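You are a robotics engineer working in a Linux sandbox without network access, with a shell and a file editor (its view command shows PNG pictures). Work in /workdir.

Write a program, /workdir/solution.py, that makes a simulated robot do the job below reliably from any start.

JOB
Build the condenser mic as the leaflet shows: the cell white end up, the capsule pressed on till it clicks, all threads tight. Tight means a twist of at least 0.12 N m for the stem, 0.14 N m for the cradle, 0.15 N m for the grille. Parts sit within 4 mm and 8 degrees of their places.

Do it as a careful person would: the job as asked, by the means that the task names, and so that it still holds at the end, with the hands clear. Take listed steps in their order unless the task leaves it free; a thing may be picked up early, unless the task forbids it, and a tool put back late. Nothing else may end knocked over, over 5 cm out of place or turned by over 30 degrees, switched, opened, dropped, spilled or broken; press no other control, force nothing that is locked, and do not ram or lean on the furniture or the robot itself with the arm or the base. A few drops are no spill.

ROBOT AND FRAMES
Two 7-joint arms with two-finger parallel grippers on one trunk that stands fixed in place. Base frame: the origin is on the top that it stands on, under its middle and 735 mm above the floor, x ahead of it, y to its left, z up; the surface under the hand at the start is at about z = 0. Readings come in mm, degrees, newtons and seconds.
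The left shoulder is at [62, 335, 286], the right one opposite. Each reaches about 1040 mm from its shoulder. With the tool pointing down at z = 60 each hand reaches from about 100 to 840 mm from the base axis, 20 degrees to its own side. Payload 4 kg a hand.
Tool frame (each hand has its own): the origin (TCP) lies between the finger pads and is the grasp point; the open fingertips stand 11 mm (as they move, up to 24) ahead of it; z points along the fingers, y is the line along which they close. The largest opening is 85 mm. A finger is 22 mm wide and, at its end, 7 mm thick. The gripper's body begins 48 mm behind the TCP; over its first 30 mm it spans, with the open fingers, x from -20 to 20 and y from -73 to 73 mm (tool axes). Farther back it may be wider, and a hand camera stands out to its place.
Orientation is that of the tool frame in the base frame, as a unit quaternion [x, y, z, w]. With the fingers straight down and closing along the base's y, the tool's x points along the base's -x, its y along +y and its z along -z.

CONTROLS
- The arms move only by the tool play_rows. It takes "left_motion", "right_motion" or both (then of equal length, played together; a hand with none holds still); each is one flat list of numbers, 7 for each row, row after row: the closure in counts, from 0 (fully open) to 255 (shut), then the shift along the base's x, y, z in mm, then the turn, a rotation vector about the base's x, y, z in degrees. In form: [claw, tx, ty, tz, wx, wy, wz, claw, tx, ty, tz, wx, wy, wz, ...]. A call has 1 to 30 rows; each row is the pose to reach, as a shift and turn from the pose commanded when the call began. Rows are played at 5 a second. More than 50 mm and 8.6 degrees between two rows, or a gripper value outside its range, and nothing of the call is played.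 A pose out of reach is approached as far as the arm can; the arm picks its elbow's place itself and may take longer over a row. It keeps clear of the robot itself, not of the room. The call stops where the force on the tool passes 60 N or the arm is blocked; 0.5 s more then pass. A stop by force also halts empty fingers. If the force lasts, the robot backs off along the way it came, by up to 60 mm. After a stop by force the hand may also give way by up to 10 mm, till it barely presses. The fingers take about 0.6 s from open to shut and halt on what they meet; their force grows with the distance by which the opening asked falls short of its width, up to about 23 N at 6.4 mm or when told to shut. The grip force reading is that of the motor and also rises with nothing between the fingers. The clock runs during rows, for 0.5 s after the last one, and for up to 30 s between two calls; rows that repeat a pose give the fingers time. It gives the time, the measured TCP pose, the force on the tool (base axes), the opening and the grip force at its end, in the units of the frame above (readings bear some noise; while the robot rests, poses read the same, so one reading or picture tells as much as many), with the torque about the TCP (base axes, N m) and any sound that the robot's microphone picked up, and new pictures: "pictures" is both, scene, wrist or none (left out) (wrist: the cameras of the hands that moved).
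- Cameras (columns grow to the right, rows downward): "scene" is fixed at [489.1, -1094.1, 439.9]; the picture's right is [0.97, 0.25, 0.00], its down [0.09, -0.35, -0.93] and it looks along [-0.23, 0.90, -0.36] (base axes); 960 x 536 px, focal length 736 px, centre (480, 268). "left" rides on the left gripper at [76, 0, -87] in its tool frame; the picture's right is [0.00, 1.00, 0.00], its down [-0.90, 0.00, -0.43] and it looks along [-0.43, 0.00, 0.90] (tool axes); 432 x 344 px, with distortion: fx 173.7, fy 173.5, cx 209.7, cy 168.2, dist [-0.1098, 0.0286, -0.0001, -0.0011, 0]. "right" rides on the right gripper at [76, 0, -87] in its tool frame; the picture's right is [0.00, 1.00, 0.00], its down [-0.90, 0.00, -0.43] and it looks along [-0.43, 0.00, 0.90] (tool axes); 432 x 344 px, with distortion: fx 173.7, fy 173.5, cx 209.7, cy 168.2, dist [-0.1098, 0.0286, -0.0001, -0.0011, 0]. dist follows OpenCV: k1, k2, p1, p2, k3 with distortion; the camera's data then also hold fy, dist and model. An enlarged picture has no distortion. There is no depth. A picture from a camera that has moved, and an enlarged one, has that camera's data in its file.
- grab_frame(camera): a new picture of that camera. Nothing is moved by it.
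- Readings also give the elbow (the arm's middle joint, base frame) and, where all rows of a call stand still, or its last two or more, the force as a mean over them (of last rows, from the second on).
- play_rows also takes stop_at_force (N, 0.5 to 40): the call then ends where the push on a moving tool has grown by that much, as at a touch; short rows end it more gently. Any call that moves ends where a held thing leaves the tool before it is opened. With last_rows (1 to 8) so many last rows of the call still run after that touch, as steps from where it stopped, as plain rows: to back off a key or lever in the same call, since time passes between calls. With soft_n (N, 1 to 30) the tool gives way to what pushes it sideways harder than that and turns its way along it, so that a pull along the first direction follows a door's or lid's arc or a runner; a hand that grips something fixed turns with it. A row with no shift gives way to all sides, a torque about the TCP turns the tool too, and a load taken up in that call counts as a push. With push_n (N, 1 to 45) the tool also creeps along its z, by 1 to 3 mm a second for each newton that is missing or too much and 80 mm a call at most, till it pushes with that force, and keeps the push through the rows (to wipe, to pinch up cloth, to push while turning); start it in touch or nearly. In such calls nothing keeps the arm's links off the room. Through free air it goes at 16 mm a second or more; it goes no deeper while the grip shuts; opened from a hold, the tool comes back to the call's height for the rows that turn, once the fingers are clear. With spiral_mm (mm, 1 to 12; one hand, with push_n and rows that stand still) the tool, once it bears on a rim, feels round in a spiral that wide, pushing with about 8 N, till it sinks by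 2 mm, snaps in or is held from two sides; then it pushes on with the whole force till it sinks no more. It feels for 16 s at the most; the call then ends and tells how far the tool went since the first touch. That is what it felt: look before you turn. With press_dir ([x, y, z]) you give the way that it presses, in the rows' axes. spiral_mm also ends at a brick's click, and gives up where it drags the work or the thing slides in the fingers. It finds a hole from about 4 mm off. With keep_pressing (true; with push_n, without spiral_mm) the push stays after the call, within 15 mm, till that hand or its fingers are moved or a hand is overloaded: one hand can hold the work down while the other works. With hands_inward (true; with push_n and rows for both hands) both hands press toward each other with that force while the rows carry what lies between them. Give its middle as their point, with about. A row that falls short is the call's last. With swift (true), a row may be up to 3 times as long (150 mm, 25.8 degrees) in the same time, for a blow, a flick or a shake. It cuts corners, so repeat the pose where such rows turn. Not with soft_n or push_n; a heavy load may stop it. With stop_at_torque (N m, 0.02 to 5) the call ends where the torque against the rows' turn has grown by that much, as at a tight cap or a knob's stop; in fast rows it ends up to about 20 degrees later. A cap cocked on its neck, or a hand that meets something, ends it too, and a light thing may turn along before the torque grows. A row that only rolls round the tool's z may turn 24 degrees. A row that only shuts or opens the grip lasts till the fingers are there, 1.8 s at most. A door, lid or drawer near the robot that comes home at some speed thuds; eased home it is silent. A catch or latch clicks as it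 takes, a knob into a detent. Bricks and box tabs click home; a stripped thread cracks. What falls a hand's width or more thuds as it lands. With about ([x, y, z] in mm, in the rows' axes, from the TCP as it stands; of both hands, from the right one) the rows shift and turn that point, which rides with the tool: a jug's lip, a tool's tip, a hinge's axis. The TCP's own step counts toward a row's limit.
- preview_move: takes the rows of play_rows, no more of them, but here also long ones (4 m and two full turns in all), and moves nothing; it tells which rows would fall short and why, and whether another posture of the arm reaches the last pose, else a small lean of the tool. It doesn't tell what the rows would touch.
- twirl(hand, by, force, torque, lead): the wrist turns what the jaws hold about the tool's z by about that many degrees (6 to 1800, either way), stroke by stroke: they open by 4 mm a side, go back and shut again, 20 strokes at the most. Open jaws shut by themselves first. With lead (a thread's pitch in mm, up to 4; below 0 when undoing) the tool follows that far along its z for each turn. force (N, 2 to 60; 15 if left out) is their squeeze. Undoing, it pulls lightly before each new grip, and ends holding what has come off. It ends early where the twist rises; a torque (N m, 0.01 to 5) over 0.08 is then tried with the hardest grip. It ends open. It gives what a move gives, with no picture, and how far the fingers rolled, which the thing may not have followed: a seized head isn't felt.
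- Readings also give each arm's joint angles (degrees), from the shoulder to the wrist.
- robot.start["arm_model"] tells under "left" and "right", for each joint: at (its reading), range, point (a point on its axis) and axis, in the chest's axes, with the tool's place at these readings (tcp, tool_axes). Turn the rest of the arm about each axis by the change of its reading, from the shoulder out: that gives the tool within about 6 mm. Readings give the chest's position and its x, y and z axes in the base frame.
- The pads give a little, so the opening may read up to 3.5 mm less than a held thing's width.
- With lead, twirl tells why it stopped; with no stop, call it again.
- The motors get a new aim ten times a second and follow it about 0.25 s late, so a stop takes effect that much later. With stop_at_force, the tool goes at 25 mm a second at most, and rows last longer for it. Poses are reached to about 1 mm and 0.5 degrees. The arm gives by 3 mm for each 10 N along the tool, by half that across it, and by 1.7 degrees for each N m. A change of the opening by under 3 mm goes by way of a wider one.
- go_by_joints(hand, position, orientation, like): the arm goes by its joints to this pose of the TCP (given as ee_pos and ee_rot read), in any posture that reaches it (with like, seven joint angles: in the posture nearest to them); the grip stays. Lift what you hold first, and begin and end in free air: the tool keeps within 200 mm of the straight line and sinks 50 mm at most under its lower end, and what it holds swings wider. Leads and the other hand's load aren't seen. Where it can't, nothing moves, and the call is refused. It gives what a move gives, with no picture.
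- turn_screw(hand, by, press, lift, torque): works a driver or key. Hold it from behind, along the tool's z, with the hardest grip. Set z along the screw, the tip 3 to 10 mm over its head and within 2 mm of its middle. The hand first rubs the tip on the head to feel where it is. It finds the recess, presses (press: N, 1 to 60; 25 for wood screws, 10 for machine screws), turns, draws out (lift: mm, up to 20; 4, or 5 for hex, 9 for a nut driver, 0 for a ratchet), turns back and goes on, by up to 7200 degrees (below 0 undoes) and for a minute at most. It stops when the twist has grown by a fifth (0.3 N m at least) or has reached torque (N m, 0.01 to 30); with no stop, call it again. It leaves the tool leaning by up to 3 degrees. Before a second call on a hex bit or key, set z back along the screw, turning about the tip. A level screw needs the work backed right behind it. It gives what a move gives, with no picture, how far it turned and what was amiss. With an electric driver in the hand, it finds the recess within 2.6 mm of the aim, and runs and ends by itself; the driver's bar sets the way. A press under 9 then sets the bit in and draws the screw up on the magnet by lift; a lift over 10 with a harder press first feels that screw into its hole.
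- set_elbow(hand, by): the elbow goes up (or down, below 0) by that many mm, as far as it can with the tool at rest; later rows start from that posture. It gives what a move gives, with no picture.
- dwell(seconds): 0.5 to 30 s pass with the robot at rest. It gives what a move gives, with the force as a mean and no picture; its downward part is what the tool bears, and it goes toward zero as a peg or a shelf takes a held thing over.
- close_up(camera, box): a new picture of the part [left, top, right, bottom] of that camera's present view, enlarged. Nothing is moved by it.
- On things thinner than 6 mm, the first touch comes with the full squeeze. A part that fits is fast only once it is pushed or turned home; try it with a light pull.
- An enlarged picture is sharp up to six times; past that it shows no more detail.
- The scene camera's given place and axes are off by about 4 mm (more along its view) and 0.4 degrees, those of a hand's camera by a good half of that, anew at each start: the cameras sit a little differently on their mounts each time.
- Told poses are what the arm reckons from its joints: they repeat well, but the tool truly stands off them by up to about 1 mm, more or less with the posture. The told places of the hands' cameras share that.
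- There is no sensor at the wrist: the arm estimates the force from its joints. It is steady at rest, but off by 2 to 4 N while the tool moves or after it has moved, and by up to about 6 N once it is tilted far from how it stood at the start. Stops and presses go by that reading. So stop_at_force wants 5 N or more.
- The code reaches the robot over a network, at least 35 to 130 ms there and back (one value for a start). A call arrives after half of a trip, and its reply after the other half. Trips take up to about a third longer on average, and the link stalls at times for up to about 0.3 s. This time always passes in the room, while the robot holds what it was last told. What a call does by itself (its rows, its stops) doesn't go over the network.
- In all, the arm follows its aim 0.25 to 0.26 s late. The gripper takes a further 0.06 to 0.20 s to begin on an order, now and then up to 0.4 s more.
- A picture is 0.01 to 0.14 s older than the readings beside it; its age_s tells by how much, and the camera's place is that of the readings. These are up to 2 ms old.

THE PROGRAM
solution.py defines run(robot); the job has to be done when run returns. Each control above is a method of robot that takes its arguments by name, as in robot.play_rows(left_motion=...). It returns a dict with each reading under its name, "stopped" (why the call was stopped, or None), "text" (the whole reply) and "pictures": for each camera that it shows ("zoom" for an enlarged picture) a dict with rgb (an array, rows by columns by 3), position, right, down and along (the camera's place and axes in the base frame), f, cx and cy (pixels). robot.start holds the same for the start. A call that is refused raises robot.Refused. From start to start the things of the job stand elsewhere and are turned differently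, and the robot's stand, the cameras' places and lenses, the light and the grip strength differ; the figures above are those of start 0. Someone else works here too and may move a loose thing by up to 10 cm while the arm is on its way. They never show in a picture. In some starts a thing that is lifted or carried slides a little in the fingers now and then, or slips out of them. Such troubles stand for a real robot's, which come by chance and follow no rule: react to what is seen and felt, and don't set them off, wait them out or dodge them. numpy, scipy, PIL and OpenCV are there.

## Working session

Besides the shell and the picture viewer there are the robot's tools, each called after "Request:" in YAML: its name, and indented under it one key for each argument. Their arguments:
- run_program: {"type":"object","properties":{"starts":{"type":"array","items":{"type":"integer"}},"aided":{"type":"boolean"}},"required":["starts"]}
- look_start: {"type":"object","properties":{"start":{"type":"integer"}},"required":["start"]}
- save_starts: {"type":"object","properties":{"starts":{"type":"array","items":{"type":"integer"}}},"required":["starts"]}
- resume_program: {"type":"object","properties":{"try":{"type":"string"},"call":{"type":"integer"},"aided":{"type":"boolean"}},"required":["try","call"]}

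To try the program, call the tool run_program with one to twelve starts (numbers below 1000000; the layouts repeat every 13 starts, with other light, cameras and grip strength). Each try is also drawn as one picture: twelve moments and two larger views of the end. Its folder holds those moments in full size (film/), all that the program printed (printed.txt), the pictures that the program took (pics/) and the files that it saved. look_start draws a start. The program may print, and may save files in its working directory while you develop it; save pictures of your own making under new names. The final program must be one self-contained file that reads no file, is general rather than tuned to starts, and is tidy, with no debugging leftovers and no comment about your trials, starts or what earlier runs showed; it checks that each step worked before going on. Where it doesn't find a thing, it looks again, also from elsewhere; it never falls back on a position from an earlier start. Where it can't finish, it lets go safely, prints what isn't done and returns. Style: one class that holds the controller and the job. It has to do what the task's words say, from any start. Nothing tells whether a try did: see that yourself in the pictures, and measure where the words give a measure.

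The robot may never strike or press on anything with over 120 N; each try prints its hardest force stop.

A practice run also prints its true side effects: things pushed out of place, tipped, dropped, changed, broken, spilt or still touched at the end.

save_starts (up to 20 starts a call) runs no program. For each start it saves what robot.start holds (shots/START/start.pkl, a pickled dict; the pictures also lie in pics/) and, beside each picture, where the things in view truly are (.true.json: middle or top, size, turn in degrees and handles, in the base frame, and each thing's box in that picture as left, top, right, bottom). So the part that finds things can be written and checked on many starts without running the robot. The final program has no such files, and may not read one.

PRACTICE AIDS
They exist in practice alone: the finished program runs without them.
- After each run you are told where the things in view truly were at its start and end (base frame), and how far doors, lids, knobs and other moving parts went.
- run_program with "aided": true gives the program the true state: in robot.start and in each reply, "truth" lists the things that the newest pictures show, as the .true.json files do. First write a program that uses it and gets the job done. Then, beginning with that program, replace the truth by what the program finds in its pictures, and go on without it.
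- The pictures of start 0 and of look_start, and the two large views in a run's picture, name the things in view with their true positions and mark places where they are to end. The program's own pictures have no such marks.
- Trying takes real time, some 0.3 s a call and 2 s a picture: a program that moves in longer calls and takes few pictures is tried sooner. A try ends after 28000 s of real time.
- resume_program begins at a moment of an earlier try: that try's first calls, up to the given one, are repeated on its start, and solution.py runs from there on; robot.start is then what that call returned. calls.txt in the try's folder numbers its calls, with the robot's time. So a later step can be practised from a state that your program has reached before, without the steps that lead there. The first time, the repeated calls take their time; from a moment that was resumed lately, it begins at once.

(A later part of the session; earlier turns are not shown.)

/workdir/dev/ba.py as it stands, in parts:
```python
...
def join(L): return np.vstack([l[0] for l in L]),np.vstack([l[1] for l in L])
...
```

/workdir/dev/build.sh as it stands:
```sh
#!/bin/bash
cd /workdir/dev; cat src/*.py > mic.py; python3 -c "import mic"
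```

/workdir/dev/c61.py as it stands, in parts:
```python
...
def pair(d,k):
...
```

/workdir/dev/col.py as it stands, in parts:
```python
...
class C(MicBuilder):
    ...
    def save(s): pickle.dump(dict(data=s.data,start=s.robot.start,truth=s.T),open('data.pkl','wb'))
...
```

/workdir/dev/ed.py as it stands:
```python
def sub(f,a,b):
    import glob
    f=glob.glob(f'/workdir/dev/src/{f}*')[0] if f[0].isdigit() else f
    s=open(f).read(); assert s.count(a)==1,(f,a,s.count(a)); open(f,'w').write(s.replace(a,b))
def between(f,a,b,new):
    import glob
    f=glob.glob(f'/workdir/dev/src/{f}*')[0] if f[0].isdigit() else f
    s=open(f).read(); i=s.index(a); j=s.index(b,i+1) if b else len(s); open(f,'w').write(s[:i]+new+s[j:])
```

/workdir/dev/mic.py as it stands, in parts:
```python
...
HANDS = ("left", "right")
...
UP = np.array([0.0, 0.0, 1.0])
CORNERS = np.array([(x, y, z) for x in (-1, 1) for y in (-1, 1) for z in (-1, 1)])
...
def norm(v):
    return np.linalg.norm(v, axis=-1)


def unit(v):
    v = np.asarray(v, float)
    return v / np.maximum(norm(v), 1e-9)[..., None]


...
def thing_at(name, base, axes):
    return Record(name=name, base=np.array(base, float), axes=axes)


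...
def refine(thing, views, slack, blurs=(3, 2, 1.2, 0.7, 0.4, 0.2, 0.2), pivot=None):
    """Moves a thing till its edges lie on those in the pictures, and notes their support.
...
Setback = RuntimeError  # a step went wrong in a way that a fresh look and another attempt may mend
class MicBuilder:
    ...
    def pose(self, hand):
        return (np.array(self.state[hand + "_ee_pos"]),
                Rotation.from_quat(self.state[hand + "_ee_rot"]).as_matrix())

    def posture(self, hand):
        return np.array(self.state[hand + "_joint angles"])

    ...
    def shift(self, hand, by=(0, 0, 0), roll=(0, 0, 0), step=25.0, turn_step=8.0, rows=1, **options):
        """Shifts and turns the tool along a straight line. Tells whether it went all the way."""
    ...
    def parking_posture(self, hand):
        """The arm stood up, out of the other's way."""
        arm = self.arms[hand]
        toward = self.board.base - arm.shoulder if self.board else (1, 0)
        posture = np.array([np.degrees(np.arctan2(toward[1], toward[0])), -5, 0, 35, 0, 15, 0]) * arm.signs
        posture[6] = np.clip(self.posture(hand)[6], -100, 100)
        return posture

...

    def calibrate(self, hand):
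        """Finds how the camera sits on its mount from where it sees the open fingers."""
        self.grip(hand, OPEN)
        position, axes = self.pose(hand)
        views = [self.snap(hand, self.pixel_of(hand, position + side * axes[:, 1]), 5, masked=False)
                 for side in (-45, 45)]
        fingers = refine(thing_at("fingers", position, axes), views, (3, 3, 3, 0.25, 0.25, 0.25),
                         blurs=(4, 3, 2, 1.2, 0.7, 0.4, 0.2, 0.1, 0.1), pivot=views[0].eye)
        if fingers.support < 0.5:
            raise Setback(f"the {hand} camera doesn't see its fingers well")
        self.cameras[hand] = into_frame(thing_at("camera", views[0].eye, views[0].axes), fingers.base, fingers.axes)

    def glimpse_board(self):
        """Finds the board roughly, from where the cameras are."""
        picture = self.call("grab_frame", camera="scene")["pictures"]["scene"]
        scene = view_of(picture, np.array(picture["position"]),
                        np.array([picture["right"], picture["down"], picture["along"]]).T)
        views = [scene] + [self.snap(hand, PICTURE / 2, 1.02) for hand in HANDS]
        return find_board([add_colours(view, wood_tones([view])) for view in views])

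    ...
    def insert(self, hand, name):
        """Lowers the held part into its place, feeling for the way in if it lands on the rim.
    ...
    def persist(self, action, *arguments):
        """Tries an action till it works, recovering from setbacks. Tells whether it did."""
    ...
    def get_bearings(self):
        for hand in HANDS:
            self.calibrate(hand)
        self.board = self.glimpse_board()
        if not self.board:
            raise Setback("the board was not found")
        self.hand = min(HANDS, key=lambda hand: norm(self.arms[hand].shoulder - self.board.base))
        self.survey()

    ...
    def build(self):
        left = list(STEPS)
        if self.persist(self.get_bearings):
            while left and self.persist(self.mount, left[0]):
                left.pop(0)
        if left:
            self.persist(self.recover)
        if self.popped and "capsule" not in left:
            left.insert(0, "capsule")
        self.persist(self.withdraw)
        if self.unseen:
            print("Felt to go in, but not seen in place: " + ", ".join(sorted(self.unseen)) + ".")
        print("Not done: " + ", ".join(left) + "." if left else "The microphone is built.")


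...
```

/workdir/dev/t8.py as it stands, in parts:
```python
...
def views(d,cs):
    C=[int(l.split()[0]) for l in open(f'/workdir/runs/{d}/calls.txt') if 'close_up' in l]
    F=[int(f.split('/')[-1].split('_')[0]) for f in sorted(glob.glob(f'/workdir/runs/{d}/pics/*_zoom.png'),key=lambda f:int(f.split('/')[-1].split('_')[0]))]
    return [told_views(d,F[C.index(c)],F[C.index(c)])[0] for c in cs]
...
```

```bash
cd /workdir; cat > dev/park.py <<'E'
import sys; sys.path.insert(0,'/workdir/dev')
from mic import *
np.set_printoptions(precision=1,suppress=True,linewidth=200)
class D(MicBuilder):
    def call(s,c,**k):
        r=super().call(c,**k)
        if c=='go_by_joints':
            h=k['hand']; print(h,'goal',np.array(k['position']),np.array(k['like']),'->',s.pose(h)[0],s.posture(h),r[h+'_wrist_force'],r['stopped']); 
            if r['stopped']: print(r['text'][:300])
        return r
def run(robot):
    m=D(robot); print(m.posture('left'),m.posture('right')); m.persist(m.withdraw); print(m.robot.grab_frame(camera='left')['stopped'])
E
cp dev/park.py solution.py
```

```text
(no output)
```

Request:
run_program:
  starts: [61]
  aided: true

```text
start 61: the program ran to its end; ended at 14 s after 8 calls; force stops 0; side effects: none; picture: runs/029_start61/film.png
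truly, at the start (base frame, mm): microphone body middle [315.0, -105.0, 50.0], turned 55.0 degrees; microphone cell middle [465.0, -572.0, 25.0], turned 124.0 degrees; trim ring middle [477.0, -435.0, 19.0], turned -135.0 degrees; pop filter middle [523.0, -353.0, 104.0], turned -45.0 degrees; stem middle [441.0, -314.0, 34.0], turned 24.0 degrees; cradle middle [143.0, -61.0, 27.0], turned 29.0 degrees; capsule middle [240.0, -128.0, 19.0], turned 162.0 degrees; grille middle [236.0, -317.0, 25.0], turned -139.0 degrees; microphone leaflet middle [520.0, -97.0, 133.0], turned -46.0 degrees; orange band t-shirt middle [754.0, -407.0, 36.0], its own corners (two of the hem, then the upper outer ends) [[811.0, -352.0, 2.0], [767.0, -410.0, 2.0], [656.0, -376.0, 1.0], [852.0, -428.0, 1.0]], the middle of its top edge [687.0, -457.0, 5.0], 19% lying open; microphone foot middle [336.0, -230.0, 29.0], turned -45.0 degrees; microphone board middle [336.0, -230.0, 18.0], turned -45.0 degrees
truly, at the end (base frame, mm): microphone body middle [315.0, -105.0, 50.0], turned 55.0 degrees; microphone cell middle [465.0, -572.0, 25.0], turned 124.0 degrees; trim ring middle [477.0, -435.0, 19.0], turned -135.0 degrees; pop filter middle [523.0, -353.0, 104.0], turned -45.0 degrees; stem middle [441.0, -314.0, 34.0], turned 24.0 degrees; cradle middle [143.0, -61.0, 27.0], turned 29.0 degrees; capsule middle [240.0, -128.0, 19.0], turned 162.0 degrees; grille middle [236.0, -317.0, 25.0], turned -139.0 degrees
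> [631.9  48.1 741.2] [ 27.1  11.1   1.5  48.   -0.7  53.3 114.3] [-0.4, -2.1, -0.6] None
left goal [ 399.3  328.6 1196.3] [ -0.  -5.   0.  35.   0.  15. 100.] -> [599.4 110.  860.3] [23.6  4.9  1.9 45.  -0.6 48.8 97.3] [0.8, -2.8, 0.1] stopped (left hand): the arm was blocked (hand on something outside); the commanded pose is now the measured one
time_s: 9.3
left_ee_pos: [599.4, 110.0, 860.3]
left_ee_rot: [-0.384, 0.655, -0.517, 0.396]
left_wrist_force: [0.8, -2.8, 0.1]
left_torque: [-0.15, -0.04, 0.8]
left_opening: 85.1
left_grasp_force: 0.0
left_joint angles: [23.6, 4.9, 1.9, 45.0, -0.6, 48.8, 97.3]
left_elbow: [95.1, 321.0, 704.9]
right_e
Setback: the left arm was stopped on its way.
left goal [ 399.3  328.6 1196.3] [-0.  -5.   0.  35.   0.  15.  97.3] -> [559.4 152.6 943.4] [18.3  1.1  2.4 41.6 -8.2 46.6 96.3] [-1.5, 0.1, 3.4] stopped (left hand): the arm was blocked (hand on something outside); the commanded pose is now the measured one
time_s: 10.9
left_ee_pos: [559.4, 152.6, 943.4]
left_ee_rot: [0.389, -0.583, 0.588, -0.404]
left_wrist_force: [-1.5, 0.1, 3.4]
left_torque: [0.18, 0.36, 0.53]
left_opening: 85.1
left_grasp_force: 0.1
left_joint angles: [18.3, 1.1, 2.4, 41.6, -8.2, 46.6, 96.3]
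left_elbow: [69.0, 333.0, 706.9]
right_e
Setback: the left arm was stopped on its way.
left goal [ 399.3  328.6 1196.3] [-0.  -5.   0.  35.   0.  15.  96.3] -> [545.9 168.4 971.3] [17.4  0.1  1.5 40.1 -5.5 45.3 90.9] [-1.8, -2.6, 2.7] stopped (left hand): the arm was blocked; the commanded pose is now the measured one
time_s: 12.6
left_ee_pos: [545.9, 168.4, 971.3]
left_ee_rot: [0.402, -0.546, 0.611, -0.408]
left_wrist_force: [-1.8, -2.6, 2.7]
left_torque: [-0.14, 0.2, 0.83]
left_opening: 85.5
left_grasp_force: 0.1
left_joint angles: [17.4, 0.1, 1.5, 40.1, -5.5, 45.3, 90.9]
left_elbow: [62.1, 334.9, 707.0]
right_
Setback: the left arm was stopped on its way.
left goal [ 399.3  328.6 1196.3] [-0.  -5.   0.  35.   0.  15.  90.9] -> [ 522.6  191.3 1014.2] [16.8 -2.3  0.3 41.  -0.3 39.6 83.3] [-4.4, -0.5, 0.6] stopped (left hand): the arm was blocked (hand on something outside); the commanded pose is now the measured one
time_s: 14.2
left_ee_pos: [522.6, 191.3, 1014.2]
left_ee_rot: [0.407, -0.483, 0.648, -0.425]
left_wrist_force: [-4.4, -0.5, 0.6]
left_torque: [-0.04, -0.14, 0.56]
left_opening: 85.1
left_grasp_force: 0.2
left_joint angles: [16.8, -2.3, 0.3, 41.0, -0.3, 39.6, 83.3]
left_elbow: [45.1, 339.9, 706.1]
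ri
Setback: the left arm was stopped on its way.
None
```

```bash
cd /workdir; cp dev/solution_027.py solution.py
```

```text
(no output)
```

```bash
cd /workdir/dev; grep -n "def floor" -A22 mic.py; grep -n "def scenery" -A16 mic.py; grep -n "def obstacles" -A16 mic.py; grep -n "def shift" -A14 mic.py; grep -n "def move" -A40 mic.py | head -80; cat ed.py; ls src; grep -n "^def find_board" -A32 mic.py
```

```text
1119:    def floor(self):
1120-        table = [box((0, 0, -500), np.eye(3), (3000, 3000, 500))]
1121-        return table + (solids_of(self.board)[:1] if self.board else [])
1122-
1123-    def arm_solids(self, hand, posture):
1124-        position, axes, points, _ = forward(self.arms[hand], posture)
1125-        upper, fore = unit(points[3] - points[1]), unit(points[5] - points[3])
1126-        spread = self.opening(hand) / 2
1127-        blocks = [((0, 0, -3), (12, spread + 14, 27)), ((0, 0, -55), (20, max(spread + 35, 60), 40)),
1128-                  ((22, 0, -125), (76, 48, 42))]
1129-        return [rod(points[1] - 50 * upper, points[3] + 50 * upper, LINK_RADIUS),
1130-                rod(points[3], points[5] + 50 * fore, LINK_RADIUS),
1131-                rod(points[5], position - 140 * axes[:, 2], LINK_RADIUS),
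1132-                *(box(position + axes @ centre, axes, half) for centre, half in blocks)]
1133-
1134-    def scenery(self, without=()):
1135-        """Solids for the robot's trunk and all that stands on the table."""
1136-        solids = TRUNK + [rod(arm.shoulder * (1, 1, 0), arm.shoulder - 40 * UP, 48)
1137-                          for arm in self.arms.values()]
1138-        solids += self.heaps + (solids_of(self.board)[1:] if self.board else [])
1139-        return solids + [solid for name, thing in self.things.items() if name not in without
1140-                         for solid in solids_of(thing)]
1141-
1134:    def scenery(self, without=()):
1135-        """Solids for the robot's trunk and all that stands on the table."""
1136-        solids = TRUNK + [rod(arm.shoulder * (1, 1, 0), arm.shoulder - 40 * UP, 48)
1137-                          for arm in self.arms.values()]
1138-        solids += self.heaps + (solids_of(self.board)[1:] if self.board else [])
1139-        return solids + [solid for name, thing in self.things.items() if name not in without
1140-                         for solid in solids_of(thing)]
1141-
1142-    def obstacles(self, hand, without=(), parked=False):
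1143-        """All that an arm must keep clear of, with the other arm where it is or parked."""
1144-        other = OTHER[hand]
1145-        posture = self.parking_posture(other) if parked else self.posture(other)
1146-        solids = self.scenery(without) + self.arm_solids(other, posture)
1147-        if self.board:
1148-            solids.append(box(self.on_board(0, WALL + 500), self.board.axes, (3000, 500, 3000)))
1149-        if self.board and "leaflet" not in self.things:
1150-            solids.append(box(self.on_board(0, 360, 0), self.board.axes, (400, 200, 270)))
1142:    def obstacles(self, hand, without=(), parked=False):
1143-        """All that an arm must keep clear of, with the other arm where it is or parked."""
1144-        other = OTHER[hand]
1145-        posture = self.parking_posture(other) if parked else self.posture(other)
1146-        solids = self.scenery(without) + self.arm_solids(other, posture)
1147-        if self.board:
1148-            solids.append(box(self.on_board(0, WALL + 500), self.board.axes, (3000, 500, 3000)))
1149-        if self.board and "leaflet" not in self.things:
1150-            solids.append(box(self.on_board(0, 360, 0), self.board.axes, (400, 200, 270)))
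1151-        return solids
1152-
1153-    def carried_balls(self, hand):
1154-        balls = hand_balls(self.opening(hand))
1155-        return np.vstack([balls, balls_of(self.load[hand])]) if self.load[hand] else balls
1156-
1157-    def postures_gap(self, hand, postures, solids, balls):
1158-        """The least gap of the whole arm from the solids, and of the hand from its upper arm."""
1041:    def shift(self, hand, by=(0, 0, 0), roll=(0, 0, 0), step=25.0, turn_step=8.0, rows=1, **options):
1042-        """Shifts and turns the tool along a straight line. Tells whether it went all the way."""
1043-        by, roll = np.array(by, float), np.array(roll, float)
1044-        count = max(rows, int(np.ceil(max(norm(by) / step, norm(roll) / turn_step))))
1045-        claw = float(np.clip(3 * (OPEN - self.width[hand]), 0, 255))
1046-        while count:
1047-            now = min(count, 30)
1048-            part_by, part_roll = by * now / count, roll * now / count
1049-            motion = [float(value) for t in np.arange(1, now + 1) / now
1050-                      for value in (claw, *(t * part_by), *(t * part_roll))]
1051-            reply = self.call("play_rows", pictures="none", **{hand + "_motion": motion}, **options)
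1052-            if reply["stopped"] or "out of reach" in reply["text"] or "push_n" in options:
1053-                self.aim[hand] = self.pose(hand)
1054-                return False
1055-            position, axes = self.aim[hand]
1509:    def move_mic(self, by):
1510-        for part in ["foot"] + self.put_on:
1511-            self.things[part].base = self.things[part].base + by
1512-
1513-    def seek_mic(self, hand):
1514-        """Looks from higher up for where the foot stands now."""
1515-        stack, foot = ["foot"] + self.put_on, self.things["foot"]
1516-        self.shift(hand, 90 * UP)
1517-        views = self.colour_in(hand, self.look_around(hand), without=stack)
1518-        fit = find_foot(views, self.board, self.places_round(foot.base, (140, 140)), foot.axes)
1519-        if fit and fit.support > 0.3:
1520-            self.move_mic(fit.base - foot.base)
1521-            foot.axes = fit.axes
1522-
1523-    def check_mount(self, hand, name, socket=False):
1524-        """Measures where the foot or a part on it stands, and moves the whole mic's place with it."""
1525-        thing, stack = self.things[name], ["foot"] + self.put_on
1526-        before = [self.things[part] for part in stack[stack.index(name) + 1:]]
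1527-        shape = thing
1528-        if name == "body" and stack[-1] == "ring":
1529-            shape, before = thing_at("head", thing.base, thing.axes), []
1530-        before += [self.carried(hand)] if self.load[hand] else []
1531-        if name == "foot":
1532-            views = [self.look(hand, thing.base + 15 * UP, 70, before),
1533-                     self.look(hand, thing.base + 30 * UP + socket * thing.axes @ SOCKET, 30, before)]
1534-        else:
1535-            views = [self.look(hand, thing.base + (size_of(shape.name)[1] - 15) * UP, size_of(name)[0] + 18, before)]
1536-        starts = [thing_at(shape.name, shape.base + by, shape.axes) for by in (0, *2.5 * ring_of(5))]
1537-        fit = max((refine(start, views, (3, 3, 0.1, 0, 0, 3 * (name == "foot"))) for start in starts),
1538-                  key=lambda each: each.support)
1539-        if socket:
1540-            rim = thing_at("socket", fit.base, fit.axes)
1541-            fit.base = refine(rim, views[1:], (1, 1, 0, 0, 0, 0), (0.7, 0.4, 0.2)).base
1542-        if fit.support < 0.25:
1543-            self.seek_mic(hand)
1544-            raise Setback(f"the {name} is not where it should be")
1545-        self.move_mic(fit.base - thing.base)
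1546-        thing.axes = fit.axes
1547-        self.unseen.discard(name)
1548-
1549-    def is_in_place(self, hand, name):
def sub(f,a,b):
    import glob
    f=glob.glob(f'/workdir/dev/src/{f}*')[0] if f[0].isdigit() else f
    s=open(f).read(); assert s.count(a)==1,(f,a,s.count(a)); open(f,'w').write(s.replace(a,b))
def between(f,a,b,new):
    import glob
    f=glob.glob(f'/workdir/dev/src/{f}*')[0] if f[0].isdigit() else f
    s=open(f).read(); i=s.index(a); j=s.index(b,i+1) if b else len(s); open(f,'w').write(s[:i]+new+s[j:])
10_head.py
20_kit.py
30_geometry.py
40_shapes.py
45_sight.py
47_find.py
48_grasps.py
50_motion.py
60_look.py
70_handle.py
80_job.py
676:def find_board(views):
677-    """The blue board, with its y pointing away from the robot, or None."""
678-    places = grid(np.arange(-400, 1200, 8), np.arange(-1000, 1000, 8), BOARD_TOP)
679-    blue, wood = (np.nansum(seen_as(views, places, [finish]), 0) for finish in ("blue", "wood"))
680-    votes = np.clip(blue - wood, -1, 1).astype(np.float32)
681-    stencil = grid(np.arange(-320, 321, 8), np.arange(-320, 321, 8))
682-    best, board = 250, None
683-    for yaw in range(0, 180, 2):
684-        inside = np.all(np.abs(stencil @ turn(yaw * UP))[..., :2] < BOARD_HALF, -1)
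685-        score = cv2.filter2D(votes, -1, inside.astype(np.float32), borderType=cv2.BORDER_CONSTANT)
686-        if score.max() > best:
687-            best, centre = score.max(), places.reshape(-1, 3)[score.argmax()] * (1, 1, 0)
688-            away = np.sign(heading(yaw + 90.0) @ centre)
689-            board = thing_at("board", centre, turn((yaw + 90 - 90 * away) * UP))
690-    if board:
691-        board = refine(board, views, (15, 15, 0, 0, 0, 3), blurs=(10, 6, 4, 2, 1, 0.5))
692-        board.foot = None
693-    return board
694-
695-
696-def find_leaflet(views, board):
697-    """The leaning sheet behind the board, or None."""
698-    inside = grid(np.arange(-204, 205, 17), np.arange(4, 120, 14)).reshape(-1, 3)[:, (0, 2, 1)]
699-    around = np.array([(x, 0, z) for x in (-222, -216, 216, 222) for z in range(4, 120, 10)]
700-                      + [(x, 0, z) for x in range(-204, 205, 17) for z in (-4, -10)])
701-    sheet, signs = np.vstack([inside, around]), np.r_[np.ones(len(inside)), -np.ones(len(around))]
702-    papers = [likeness(view.tones, ("paper", "wood")) @ np.float32((1, -1)) * (1 - view.known) for view in views]
703-    leaflet = thing_at("leaflet", board.base + board.axes @ (0, 170, 0), board.axes)
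704-    for step, count in ((10, 10), (3, 4)):
705-        steps = step * np.arange(-count, count + 1)
706-        bases = placed(grid(1.6 * steps, steps).reshape(-1, 3), leaflet.base, board.axes)
707-        best, start = 40, leaflet.axes[:, 0]
708-        for yaw in 0.4 * steps[np.abs(steps) < 70]:
```

```bash
cd /workdir/dev; cat > c62.py <<'E'
from c61 import *
rng=np.random.default_rng(0)
for d in sorted(glob.glob('/workdir/runs/02[57]_start*')):
    o=[]
    for k in (0,1):
        V,pos,axes=pair(d,k); t0=time.time()
        fit=lambda p:[refine(thing_at("fingers",p+axes@by,axes),V,(3,3,3,.25,.25,.25),blurs=(3,2,1.2,.7,.4,.2,.1,.1),pivot=V[0].eye) for by in (np.zeros(3),*4*CORNERS)]
        G=fit(pos); dt=time.time()-t0; g=max(G,key=lambda g:g.support)
        good=[h for h in G if norm(h.base-g.base)<.6]; bad=[h.support for h in G if norm(h.base-g.base)>=.6]
        # worst case: 7 mm from the truth in random directions
        ok=0
        for i in range(3):
            h=max(fit(g.base+8*unit(rng.normal(size=3))),key=lambda g:g.support); ok+=norm(h.base-g.base)<.6
        o.append(f'{g.support:.2f} {((g.base-pos)@axes).round(1)} good {len(good)} wrong<={max(bad,default=0):.2f} far {ok}/3 {dt:.1f}s')
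    print(d[-11:],' | '.join(o),flush=True)
E
export OMP_NUM_THREADS=1 OPENBLAS_NUM_THREADS=1; grep -n "^CORNERS" mic.py; timeout 400 python3 c62.py
```

```text
24:CORNERS = np.array([(x, y, z) for x in (-1, 1) for y in (-1, 1) for z in (-1, 1)])
025_start40 0.91 [ 0.8 -2.   0.7] good 5 wrong<=0.40 far 3/3 0.6s | 0.86 [-2.3  0.9  1.4] good 5 wrong<=0.40 far 3/3 0.5s
025_start41 0.87 [-0.2  0.2  3.9] good 1 wrong<=0.43 far 3/3 0.3s | 0.89 [ 2.7 -1.6 -2.9] good 3 wrong<=0.65 far 3/3 0.3s
025_start42 0.86 [-2.8  3.7  2.3] good 4 wrong<=0.42 far 3/3 0.3s | 0.84 [ 1.8  2.4 -0.2] good 5 wrong<=0.45 far 3/3 0.6s
025_start43 0.91 [-1.  -0.9  3.1] good 4 wrong<=0.43 far 3/3 0.3s | 0.89 [0.5 2.1 3. ] good 5 wrong<=0.42 far 3/3 0.5s
025_start44 0.86 [2.2 1.2 2. ] good 3 wrong<=0.40 far 3/3 0.3s | 0.88 [-1.4  1.   1.3] good 4 wrong<=0.45 far 3/3 0.4s
025_start45 0.91 [-2.1 -0.9 -0.9] good 4 wrong<=0.40 far 3/3 0.4s | 0.90 [-3.4  1.8  2.3] good 5 wrong<=0.45 far 3/3 0.4s
025_start46 0.88 [ 1.4  0.6 -2.8] good 3 wrong<=0.43 far 3/3 0.5s | 0.87 [ 0.2 -0.2  2.8] good 3 wrong<=0.45 far 3/3 0.4s
025_start47 0.86 [ 1.1  0.8 -4. ] good 2 wrong<=0.63 far 3/3 0.3s | 0.86 [-1.5  2.6  0.9] good 3 wrong<=0.43 far 3/3 0.3s
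025_start48 0.84 [-1.6 -2.4  1.6] good 3 wrong<=0.47 far 3/3 0.5s | 0.88 [-3.  -0.3  5.7] good 3 wrong<=0.72 far 3/3 0.5s
025_start49 0.89 [-0.4 -0.4  0.8] good 4 wrong<=0.41 far 3/3 0.3s | 0.88 [-1.  -2.8  3.9] good 5 wrong<=0.42 far 3/3 0.4s
025_start51 0.82 [-1.1 -2.  -1. ] good 3 wrong<=0.43 far 3/3 0.3s | 0.84 [-0.5 -0.1  2.6] good 3 wrong<=0.42 far 2/3 0.3s
027_start52 0.91 [-1.5 -0.6  0.2] good 5 wrong<=0.43 far 3/3 0.5s | 0.87 [0.1 0.4 2.6] good 4 wrong<=0.42 far 3/3 0.5s
027_start55 0.88 [-1.6 -1.3  4.2] good 2 wrong<=0.74 far 3/3 0.3s | 0.85 [-3.3 -0.5  4.6] good 3 wrong<=0.66 far 3/3 0.4s
027_start56 0.89 [-0.1  0.   4.6] good 2 wrong<=0.43 far 3/3 0.4s | 0.89 [ 0.9 -1.  -0.2] good 5 wrong<=0.43 far 3/3 0.4s
027_start57 0.86 [-1.6 -0.6  0.3] good 2 wrong<=0.44 far 3/3 0.3s | 0.86 [1.  1.8 1.9] good 5 wrong<=0.40 far 3/3 0.4s
027_start58 0.89 [ 1.4 -0.3  2.9] good 4 wrong<=0.49 far 3/3 0.3s | 0.88 [0.5 1.3 2. ] good 3 wrong<=0.41 far 3/3 0.6s
027_start59 0.91 [-1.  -0.8  3. ] good 4 wrong<=0.43 far 3/3 0.3s | 0.88 [-2.2 -1.9  4.7] good 4 wrong<=0.64 far 3/3 0.5s
027_start60 0.89 [-1.7  0.6  5.1] good 2 wrong<=0.40 far 3/3 0.6s | 0.87 [ 1.5  3.  -2.3] good 5 wrong<=0.39 far 3/3 0.6s
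027_start61 0.86 [-2.3  3.4  2.9] good 4 wrong<=0.44 far 2/3 0.5s | 0.86 [-2.3  3.4  2.9] good 4 wrong<=0.44 far 3/3 0.3s
027_start62 0.85 [-1.1  0.5  1.3] good 1 wrong<=0.51 far 3/3 0.3s | 0.85 [ 2.  -1.1 -1.3] good 3 wrong<=0.42 far 3/3 0.4s
027_start63 0.90 [-0.1  1.3  4.5] good 3 wrong<=0.70 far 3/3 0.4s | 0.88 [ 0.7  0.2 -0.6] good 6 wrong<=0.42 far 3/3 0.3s
027_start64 0.90 [-4.7 -1.3  5.2] good 3 wrong<=0.41 far 3/3 0.3s | 0.80 [1.3 1.5 2.1] good 3 wrong<=0.43 far 3/3 0.5s
```

```bash
cd /workdir/dev; python3 - <<'E'
from ed import *
between('60','        fingers = refine(thing_at("fingers"','        self.cameras[hand] = into_frame',
'''        # A finger's edges run side by side, so a fit that starts a few mm off can take one for another.
        starts = [thing_at("fingers", position + axes @ by, axes) for by in itertools.product((0, -4, 4), repeat=3)]
        fingers = max((refine(start, views, (3, 3, 3, 0.25, 0.25, 0.25), (3, 2, 1.2, 0.7, 0.4, 0.2, 0.1, 0.1),
                              pivot=views[0].eye) for start in starts), key=lambda fit: fit.support)
        if fingers.support < 0.6:
            self.vary_view(hand)
            raise Setback(f"the {hand} camera doesn't see its fingers well")
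''')
sub('60','''    def calibrate(self, hand):''','''    def vary_view(self, hand):
        """Raises and rolls a hand a little, so that its camera looks from elsewhere."""
        self.shift(hand, 15 * UP, self.random.uniform(-30, 30) * UP)

    def calibrate(self, hand):''')
sub('80','''        self.board = self.glimpse_board()
        if not self.board:
''','''        self.board = self.glimpse_board() or self.board
        if not self.board:
            for hand in HANDS:
                self.vary_view(hand)
''')
sub('80','''        self.persist(self.withdraw)
''','''        if self.board:  # without it the wall's place is unknown, and the hands are still clear
            self.persist(self.withdraw)
''')
sub('50','''        toward = self.board.base - arm.shoulder if self.board else (1, 0)
''','''        toward = self.board.base - arm.shoulder
''')
E
./build.sh; diff solution_027.py mic.py; sed -n 1036,1118p mic.py; sed -n 1600,1955p mic.py
```

```text
1296c1296
<         toward = self.board.base - arm.shoulder if self.board else (1, 0)
---
>         toward = self.board.base - arm.shoulder
1340a1341,1344
>     def vary_view(self, hand):
>         """Raises and rolls a hand a little, so that its camera looks from elsewhere."""
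>         self.shift(hand, 15 * UP, self.random.uniform(-30, 30) * UP)
> 
1347,1349c1351,1356
<         fingers = refine(thing_at("fingers", position, axes), views, (3, 3, 3, 0.25, 0.25, 0.25),
<                          blurs=(4, 3, 2, 1.2, 0.7, 0.4, 0.2, 0.1, 0.1), pivot=views[0].eye)
<         if fingers.support < 0.5:
---
>         # A finger's edges run side by side, so a fit that starts a few mm off can take one for another.
>         starts = [thing_at("fingers", position + axes @ by, axes) for by in itertools.product((0, -4, 4), repeat=3)]
>         fingers = max((refine(start, views, (3, 3, 3, 0.25, 0.25, 0.25), (3, 2, 1.2, 0.7, 0.4, 0.2, 0.1, 0.1),
>                               pivot=views[0].eye) for start in starts), key=lambda fit: fit.support)
>         if fingers.support < 0.6:
>             self.vary_view(hand)
2028c2035
<         self.board = self.glimpse_board()
---
>         self.board = self.glimpse_board() or self.board
2029a2037,2038
>             for hand in HANDS:
>                 self.vary_view(hand)
2047c2056,2057
<         self.persist(self.withdraw)
---
>         if self.board:  # without it the wall's place is unknown, and the hands are still clear
>             self.persist(self.withdraw)

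    def carried(self, hand):
        """What a hand holds, in the base frame."""
        return out_of_frame(self.load[hand], *self.pose(hand))

    def shift(self, hand, by=(0, 0, 0), roll=(0, 0, 0), step=25.0, turn_step=8.0, rows=1, **options):
        """Shifts and turns the tool along a straight line. Tells whether it went all the way."""
        by, roll = np.array(by, float), np.array(roll, float)
        count = max(rows, int(np.ceil(max(norm(by) / step, norm(roll) / turn_step))))
        claw = float(np.clip(3 * (OPEN - self.width[hand]), 0, 255))
        while count:
            now = min(count, 30)
            part_by, part_roll = by * now / count, roll * now / count
            motion = [float(value) for t in np.arange(1, now + 1) / now
                      for value in (claw, *(t * part_by), *(t * part_roll))]
            reply = self.call("play_rows", pictures="none", **{hand + "_motion": motion}, **options)
            if reply["stopped"] or "out of reach" in reply["text"] or "push_n" in options:
                self.aim[hand] = self.pose(hand)
                return False
            position, axes = self.aim[hand]
            self.aim[hand] = position + part_by, turn(part_roll) @ axes
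            by, roll, count = by - part_by, roll - part_roll, count - now
        return True

    def glide(self, hand, position, axes, **options):
        """Goes straight to a pose. Tells whether it got there."""
        start, start_axes = self.aim[hand]
        return self.shift(hand, position - start, turn_between(start_axes, axes), **options)

    def settle(self, hand, position, axes):
        """Goes to a pose through free air and takes out what the arm lags behind its aim."""
        if not self.glide(hand, position, axes, step=15):
            raise Setback(f"the {hand} hand was stopped in free air")
        for _ in range(3):
            here, here_axes = self.pose(hand)
            roll = turn_between(here_axes, axes)
            if norm(position - here) < 0.3 and norm(roll) < 0.25:
                break
            self.shift(hand, np.clip(position - here, -2, 2), np.clip(roll, -1, 1))

    def lower(self, hand, by, force=6.0, step=1.5):
        """Goes down gently till the push has grown by `force`. Tells how far it got."""
        start = self.pose(hand)[0][2]
        self.shift(hand, -by * UP, step=step, stop_at_force=force)
        return start - self.pose(hand)[0][2]

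    def grip(self, hand, width):
        self.width[hand] = float(np.clip(width, 0, OPEN))
        self.shift(hand)

    def close_on(self, hand, name):
        """Shuts the fingers and checks that the part is between them."""
        self.grip(hand, 0)
        self.shift(hand)
        self.check_grip(hand, name)

    def check_grip(self, hand, name):
        if not -3.6 < self.opening(hand) - GRIPS[name].width < 2:
            self.load[hand] = None
            raise Setback(f"the {name} is not between the fingers")

    def let_go(self, hand, name):
        """Opens the fingers. A part that could topple first comes to rest between them."""
        if name in ("cell", "filter"):
            self.grip(hand, GRIPS[name].width + 3.5)
            self.shift(hand, rows=3)
        self.grip(hand, GRIPS[name].width + PLAY)
        self.load[hand] = None

    def back_off(self, hand, by=HOVER):
        self.shift(hand, -by * self.pose(hand)[1][:, 2], step=20)

    # -----------------------------------------------------------------------------------------
    # What is in the way
    # -----------------------------------------------------------------------------------------
    def on_board(self, x, y, z=BOARD_TOP):
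        """A point given along and across the board, with y toward the leaflet."""
        return self.board.base + self.board.axes @ (x, y, z)

    def in_holder(self, name):
        base, rotation = HOLDERS[name]
        return out_of_frame(thing_at(name, base, turn(rotation)), self.board.base, self.board.axes)

        foot = self.things["foot"]
        if name == "filter":
            axes = foot.axes @ turn((90, 0, 0))
            return thing_at(name, foot.base + foot.axes @ SOCKET + height * UP - axes @ FILTER_TIP, axes)
        base = self.things[STEPS[name].on].base
        return thing_at(name, (*base[:2], foot.base[2] + height), np.eye(3))

    def grasp_hardship(self, hand, thing, grasps, without=()):
        """How awkward each of a stack of grasps on a thing is, with the other arm parked."""
        solids = self.obstacles(hand, without=[thing.name, *without], parked=True)
        positions, axes = on_thing(thing, *grasps)
        return self.hardship(hand, positions.reshape(-1, 3), axes.reshape(-1, 3, 3),
                             GRIPS[thing.name].width, solids).reshape(positions.shape[:-1])

    def pick_cost(self, hand, thing, grasps):
        """How awkward each of a stack of grasps is, and how far the arms have to go for it."""
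        postures = self.postures_for(hand, *on_thing(thing, *grasps))[0]
        return (self.grasp_hardship(hand, thing, grasps) + 20 * (hand != self.hand)
                + 0.05 * np.abs(postures - self.posture(hand)).max(1))

    def seat_hardship(self, hand, name, grasps):
        """How awkward each of a stack of grasps is when the part is put on."""
        mic = [] if name == "filter" else ["foot"] + self.put_on
        return self.grasp_hardship(hand, self.seat_of(name, STEPS[name].ends), grasps, mic)

    def direct_plans(self, thing):
        """Plans to take an upright part from above with a hand that can also put it on."""
        plans, grasps = [], top_grasps(thing.name)
        for hand in HANDS if end_of(thing)[1][2] > 0.997 else ():
            at_seat = self.seat_hardship(hand, thing.name, grasps)
            if thing.name != "filter":
                at_seat = np.repeat(at_seat.reshape(-1, SPINS).min(1), SPINS)
                rise = grasps[0][:, 2] + tip_reach(GRIPS[thing.name].width) * grasps[1][:, 2, 2]
                at_seat[SPINS:] += 15 + 4 * (rise[SPINS:] - rise[0])
            cost = self.pick_cost(hand, thing, grasps) + at_seat
            plans.append(Record(cost=cost.min(), hand=hand, grasp=[part[cost.argmin()] for part in grasps], goal=None))
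        return [plan for plan in plans if plan.cost < np.inf]

    def free_spots(self, name):
        """Open places on the board, the roomiest first, from where a hand can put the part on."""
        spots = placed(grid(np.arange(-220, 221, 20), (-45, -20, 5, 30), BOARD_TOP).reshape(-1, 3),
                       self.board.base, self.board.axes)
        room = np.minimum(gap(self.scenery(without=[name]), spots[:, None] + [[0, 0, 10], [0, 0, 60]], 0), 85)
        room -= norm(spots - self.board.base) / 20
        chosen = []
        for spot in spots[np.argsort(-room)][:np.sum(room > 35)]:
            if all(norm(spot - other) > 65 for other in chosen) and len(chosen) < 5:
                if self.direct_plans(thing_at(name, spot, np.eye(3))):
                    chosen.append(spot)
        return chosen

    def moving_plans(self, thing, spots, directions):
        """Plans, the best first, to take a round part and set it on a spot with its axis in some direction."""
        name, width = thing.name, GRIPS[thing.name].width
        goals = [thing_at(name, resting_bases(name, self.board, spot, axes), axes)
                 for spot in spots for axes in axes_along(directions)]
        positions, axes, weakness = slanted_grasps(name)
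        over_goal = self.tips_gap(*on_thing(goals[0], *spun(positions, axes, 4)), width).max(-1, keepdims=True)
        positions, axes = spun(positions, axes, SPINS)
        over = np.minimum(self.tips_gap(*on_thing(thing, positions, axes), width), over_goal)
        weakness = np.where(over > 1, weakness[..., None] + 4 * np.maximum(3 - over, 0), np.inf)
        rows, spins = np.nonzero(np.isfinite(weakness.min(1)))
        chosen = rows, weakness.argmin(1)[rows, spins], spins
        grasps, plans = (positions[chosen], axes[chosen]), []
        for hand in HANDS if len(rows) else ():
            pick = self.pick_cost(hand, thing, grasps) + weakness[chosen]
            ranked = np.argsort(pick)[:np.isfinite(pick).sum()]
            best = ranked[np.unique(rows[ranked], return_index=True)[1]]
            unspun = [part[rows[best], chosen[1][best], 0] for part in (positions, axes)]
            for goal in goals if len(best) else ():
                cost = pick[best, None] + self.grasp_hardship(hand, goal, spun(*unspun, 12))
                i, spin = np.unravel_index(cost.argmin(), cost.shape)
                turned = goal.axes @ turn((30 * spin - 360 / SPINS * spins[best[i]]) * UP)
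                plans.append(Record(cost=cost.min(), hand=hand, grasp=[part[best[i]] for part in grasps],
                                    goal=thing_at(name, goal.base, turned)))
        return sorted((plan for plan in plans if plan.cost < np.inf), key=lambda plan: plan.cost)

    def turning_plan(self, thing, spots, moves):
        """The first of at most so many moves that leave a part upright on a free spot, or None."""
        directions = (UP[None], ring_of(8) @ self.board.axes.T, -UP[None])[moves - 1]
        best = None
        for plan in self.moving_plans(thing, spots, directions)[:8]:
            then = Record(cost=0) if moves == 1 else self.turning_plan(plan.goal, spots, moves - 1)
            plan.cost += then.cost + 20 if then else np.inf
            best = plan if plan.cost < (best.cost if best else np.inf) else best
            if best and moves != 2:
                break
        return best

    def plan_for(self, name):
        """How to take a part: to put it on at once, or to stand it up on a free spot first."""
        thing = self.things[name]
        plans = self.direct_plans(thing)
        if name != "filter" and all(plan.cost > 70 for plan in plans) and (spots := self.free_spots(name)):
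            plans += filter(None, [self.turning_plan(thing, spots, 1)])
            for moves in (2, 3):
                plans = plans or list(filter(None, [self.turning_plan(thing, spots, moves)]))
        if not plans:
            del self.things[name]
            raise Setback(f"no hand can take the {name} where it is")
        return min(plans, key=lambda plan: plan.cost)

    # -----------------------------------------------------------------------------------------
    # Taking and setting down
    # -----------------------------------------------------------------------------------------
    def reach_in(self, hand, name, position, axes, back):
        """Lines the open fingers up some way back from a grasp pose, and feels their way there."""
        self.settle(hand, position - back * axes[:, 2], axes)
        if not self.shift(hand, back * axes[:, 2], step=4, stop_at_force=8):
            self.shift(hand, -1.5 * axes[:, 2])
            if norm(self.pose(hand)[0] - position) > 3.5:
                raise Setback(f"the fingers met something on their way to the {name}")

    def take(self, hand, name, grasp):
        """Picks a part up, with a look from afar and another just before the fingers reach it."""
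        def grasp_pose(back):
            tool = out_of_frame(thing_at("tool", *grasp), self.things[name].base, self.things[name].axes)
            return tool.base - back * tool.axes[:, 2], tool.axes

        tip = tip_reach(GRIPS[name].width)
        clear = min(tip - ((shell_of(name) - grasp[0]) @ grasp[1])[:, 2].min() + 8, HOVER)
        self.work_with(hand)
        self.grip(hand, GRIPS[name].width + PLAY)
        position, axes = grasp_pose(HOVER)
        self.travel_to(hand, position, axes[None])
        self.confirm(hand, name)
        self.settle(hand, *grasp_pose(clear))
        self.confirm(hand, name)
        # The flat ring and a thin part that lies leave the pads so little to hold that they may graze the ground.
        is_low = name == "ring" or name in ("cell", "stem") and self.tips_gap(*grasp_pose(0), GRIPS[name].width) < 4
        self.reach_in(hand, name, *grasp_pose(-1 if is_low else 0), clear)
        held = into_frame(self.things[name], *self.pose(hand))
        self.close_on(hand, name)
        self.load[hand] = centred(held)
        del self.things[name]
        self.shift(hand, 12 * UP, step=4)
        self.shift(hand, (LIFT - 12) * UP, step=15)
        self.check_grip(hand, name)

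    def set_down(self, hand, goal):
        """Sets the held part down in a pose at rest and lets go of it."""
        position, axes = tool_poses(self.load[hand], goal.base + LIFT * UP, goal.axes)
        self.travel_to(hand, position, axes[None])
        height = 8 if self.refit_load(hand) and goal.name != "filter" else 32
        now = self.carried(hand)
        axes = turn_onto(end_of(now)[1], end_of(goal)[1]) @ now.axes
        self.settle(hand, *tool_poses(self.load[hand], goal.base + height * UP, axes))
        self.lower(hand, height + 8, force=5, step=1)
        self.check_grip(hand, goal.name)
        middle = middle_of(self.carried(hand))
        self.let_go(hand, goal.name)
        self.things[goal.name] = thing_at(goal.name, resting_bases(goal.name, self.board, middle, goal.axes), goal.axes)
        self.back_off(hand)
        self.confirm(hand, goal.name)

    def grasps_as_held(self, hand, count):
        """The hand's present grasp on its load, turned round the load's axis in so many steps."""
        held = self.load[hand]
        return spun(-held.base @ held.axes, held.axes.T, count)

    def put_aside(self, hand):
        """Puts the held part in its holder or on a free spot, upright if the grasp allows that.

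        Where the fingertips stand out below it, it is let go as low as they permit.
        """
        name, grasps = self.load[hand].name, self.grasps_as_held(hand, 12)
        if name == "filter":
            return self.set_down(hand, self.in_holder(name))
        goals = [self.in_holder(name)] if name in HOLDERS else []
        goals += [thing_at(name, resting_bases(name, self.board, spot, axes), axes)
                  for axes, spot in itertools.product(axes_along([UP, *ring_of(8), -UP]), self.free_spots(name))]
        for goal in goals:
            short = 1.5 - self.tips_gap(*on_thing(goal, *grasps), GRIPS[name].width).max()
            goal.base += np.clip(short, 0, 14) * UP
            cost = self.grasp_hardship(hand, goal, grasps)
            if cost.min() < np.inf:
                return self.set_down(hand, thing_at(name, goal.base, goal.axes @ turn(30 * cost.argmin() * UP)))
        raise Setback(f"there is no place to set the {name} down")

    def fetch(self, name):
        """Ends with a hand holding the part from above, and tells which."""
        if self.load[self.hand]:
            return self.hand
        for _ in range(4):
            if name not in self.things:
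                self.survey()
            if name not in self.things:
                raise Setback(f"the {name} is nowhere to be seen")
            plan = self.plan_for(name)
            self.take(plan.hand, name, plan.grasp)
            if not plan.goal:
                return plan.hand
            self.set_down(plan.hand, plan.goal)
        raise Setback(f"the {name} could not be stood up")

    # -----------------------------------------------------------------------------------------
    # Putting parts on
    # -----------------------------------------------------------------------------------------
    def line_up(self, hand, height):
        """Holds the part upright over its place, with its lower end at a height over the foot's underside."""
        now = self.carried(hand)
        seat = self.seat_of(now.name, height)
        axes = seat.axes if now.name == "filter" else turn_onto(now.axes[:, 2], UP) @ now.axes
        self.settle(hand, *tool_poses(self.load[hand], seat.base, axes))

    def height_held(self, hand):
        return end_of(self.carried(hand))[0][2] - self.things["foot"].base[2]

    def travel_over_seat(self, hand, name, grasps, height, aside=0.0):
        """Goes to the handiest of some grasps on a part, as if that stood at a height over its place."""
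        positions, axes = on_thing(self.seat_of(name, height), *grasps)
        penalty = np.minimum(self.seat_hardship(hand, name, grasps), 1e3)
        if name in THREADS:
            wrists = self.postures_for(hand, positions, axes)[0][:, 6]
            penalty += 0.3 * np.abs(self.tightening_way(hand) * wrists + STROKE / 2)
        return self.travel_to(hand, positions + aside, axes, penalty)

    def bring(self, hand, name):
        """Carries the held part over its place and measures both.

        The filter's dark tip only shows against the board, so that is measured beside the foot.
        """
        step = STEPS[name]
        if name == "filter":
            aside = 0.6 * self.things["foot"].axes @ SOCKET
            self.travel_over_seat(hand, name, self.grasps_as_held(hand, 1), step.meets + 14, aside)
        else:
            self.travel_over_seat(hand, name, self.grasps_as_held(hand, 24), step.meets + 45)
        self.check_load(hand)
        self.check_mount(hand, step.on, socket=name == "filter")
        self.line_up(hand, step.meets + 14)
        if name != "filter":
            self.check_load(hand)

    def insert(self, hand, name):
        """Lowers the held part into its place, feeling for the way in if it lands on the rim.

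        Tells whether the grip is straight and deep enough to go on with.
        """
        step = STEPS[name]
        self.bring(hand, name)
        self.line_up(hand, step.meets + 3)
        self.lower(hand, step.meets - step.rests + 9)
        if self.height_held(hand) > step.inside:
            self.shift(hand, rows=2, push_n=10, spiral_mm=2 if name == "grille" else 3)
            dragged = (end_of(self.carried(hand))[0] - end_of(self.seat_of(name, 0))[0]) * (1, 1, 0)
            self.move_mic(dragged * (norm(dragged) > 3))
        self.check_grip(hand, name)
        if self.height_held(hand) > step.inside:
            raise Setback(f"the {name} did not go in")
        if name == "grille" and self.popped:
            raise Setback("the capsule came off its catch")
        firm = (name in THREADS or name == "capsule") and (
            norm(self.load[hand].base[:2]) < 1 and self.slant_of_load(hand) < 1.5
            and abs(self.tips_on_load(hand) - GRIPS[name].tips[0]) < 2.5)
        self.load[hand] = None
        self.things[name] = self.seat_of(name, step.rests if name in THREADS else step.ends)
        self.put_on.append(name)
        return firm

    def press_home(self, hand):
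        """Presses the capsule on till it clicks."""
        for _ in range(3):
            if self.popped or not self.clicked:
                self.lower(hand, 8, force=12, step=1)
        if not self.clicked:
            raise Setback("the capsule did not click")
        self.popped = False

    def tightening_way(self, hand):
        """Whether the last joint's reading grows (1) or falls (-1) as the tool rolls clockwise."""
        _, axes, _, joint_axes = forward(self.arms[hand], self.posture(hand))
        return np.sign(joint_axes[6] @ axes[:, 2])

    def wrist_room(self, hand):
        """How far the wrist can still roll clockwise."""
        return WRIST_END - self.tightening_way(hand) * self.posture(hand)[6]

    def turn_thread(self, hand, name, angle, push=0.0, **options):
        """Turns the held part clockwise, following its thread down. Tells whether it went all the way."""
        before = self.pose(hand)[1]
        went = self.shift(hand, -(THREADS[name].pitch * angle / 360 + push) * UP,
                          angle * self.aim[hand][1][:, 2], turn_step=22, **options)
        rolled = turn_between(before, self.pose(hand)[1]) @ before[:, 2]
        self.turned[name] += angle if went else (rolled + 30) % 360 - 30
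        return went

    def make_room(self, hand, name, wanted):
        """Takes a new grip on a thread, farther back, unless the wrist has room to turn as far as wanted."""
        if self.wrist_room(hand) < wanted:
            back = min(WRIST_END + STROKE / 2 - self.wrist_room(hand), STROKE)
            self.let_go(hand, name)
            self.shift(hand, roll=-back * self.aim[hand][1][:, 2], turn_step=22)
            self.close_on(hand, name)

    def turn_left(self, name):
        """How far a thread has still to be turned to reach its seat."""
        return 360 * (STEPS[name].rests - STEPS[name].ends) / THREADS[name].pitch - self.turned[name]

    def run_down(self, hand, name):
        """Screws the held part down in quick strokes to just short of its seat."""
        for count in range(15):
            if self.turn_left(name) < 40:
                return
            stroke = np.clip(min(self.turn_left(name) - 30, self.wrist_room(hand)), 1, STROKE)
            if not self.turn_thread(hand, name, stroke, push=0.7 * (count == 0), stop_at_torque=0.4):
                self.shift(hand, rows=3)
                if self.twist(hand) > 0.3:
                    return
            self.idle_twists[name].append(self.twist(hand))
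            self.make_room(hand, name, np.clip(self.turn_left(name) + 30, 0, STROKE - 30))

    def tighten(self, hand, name):
        """Turns on in small steps till the twist leaps, or stays up, far beyond the readings' scatter."""
        thread, twists = THREADS[name], []
        idle = np.mean(self.idle_twists[name] + [0.0])
        for _ in range(int(450 / thread.creep)):
            self.make_room(hand, name, thread.creep)
            self.turn_thread(hand, name, thread.creep)
            twists.append(self.twist(hand) - idle)
            lasting = len(twists) > 5 and np.mean(twists[-6:]) > thread.twist
            if twists[-1] > 0.43 or lasting and self.turn_left(name) < 0:
                return
        raise Setback(f"the {name} does not get tight")

    def body_holds(self, hand):
        """Poses in which a hand holds the body from the side, clear of the other's turns, and their hardship."""
        body, tip = self.things["body"], tip_reach(GRIPS["body"].width)
        axes = np.array([turn((0, slant, 0)) @ fingers_down(yaw) for slant in (90, 80, 70, 60) for yaw in (0, 180)])
        positions, axes = spun(46 * UP + (12 - tip) * axes[:, :, 2], axes, 36)
        positions, axes = body.base + positions.reshape(-1, 3), axes.reshape(-1, 3, 3)
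        solids = self.obstacles(hand, without=["body", "cell", "capsule", "ring", "grille"], parked=True)
        solids += [rod(body.base + low * UP, body.base + (low + 200) * UP, radius)
                   for low, radius in ((102, 42), (122, 68), (205, 110))]
        above = self.postures_for(OTHER[hand], body.base + np.outer((130, 200), UP), fingers_down([0, 0]))[0]
        solids += [rod(*forward(self.arms[OTHER[hand]], posture)[2][[joint, joint + 2]], LINK_RADIUS + 40)
                   for posture in above for joint in (1, 3)]
        return positions, axes, self.hardship(hand, positions, axes, GRIPS["body"].width + 6, solids, lift=0)

    def hold_body(self):
        """Has a hand grip the body from the side, so that it can't turn in the cradle. Tells which."""
        holds = {hand: self.body_holds(hand) for hand in HANDS}
        costs = {hand: holds[hand][2].min() + self.seat_hardship(OTHER[hand], "grille", top_grasps("grille")).min()
                 for hand in HANDS}
        hand = min(HANDS, key=costs.get)
        if costs[hand] == np.inf:
            raise Setback("no hand can hold the body")
        positions, axes, cost = holds[hand]
        self.work_with(hand)
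        self.grip(hand, GRIPS["body"].width + 6 + PLAY)
        i = self.travel_to(hand, positions - HOVER * axes[:, :, 2], axes, cost)
        position = positions[i] - self.things["body"].base
        self.check_mount(hand, "body")
        self.reach_in(hand, "body", self.things["body"].base + position, axes[i], 45)
        self.close_on(hand, "body")
        return hand
```

```bash
cd /workdir; python3 -c "
from PIL import Image
ims=[Image.open(f'runs/027_start{s}/film.png') for s in (52,56,58,59)]
W=Image.new('RGB',(1280,4*400))
for i,im in enumerate(ims): W.paste(im.crop((0,600,1280,1000)),(0,400*i))
W.save('/tmp/b.png')"
```

```text
(no output)
```

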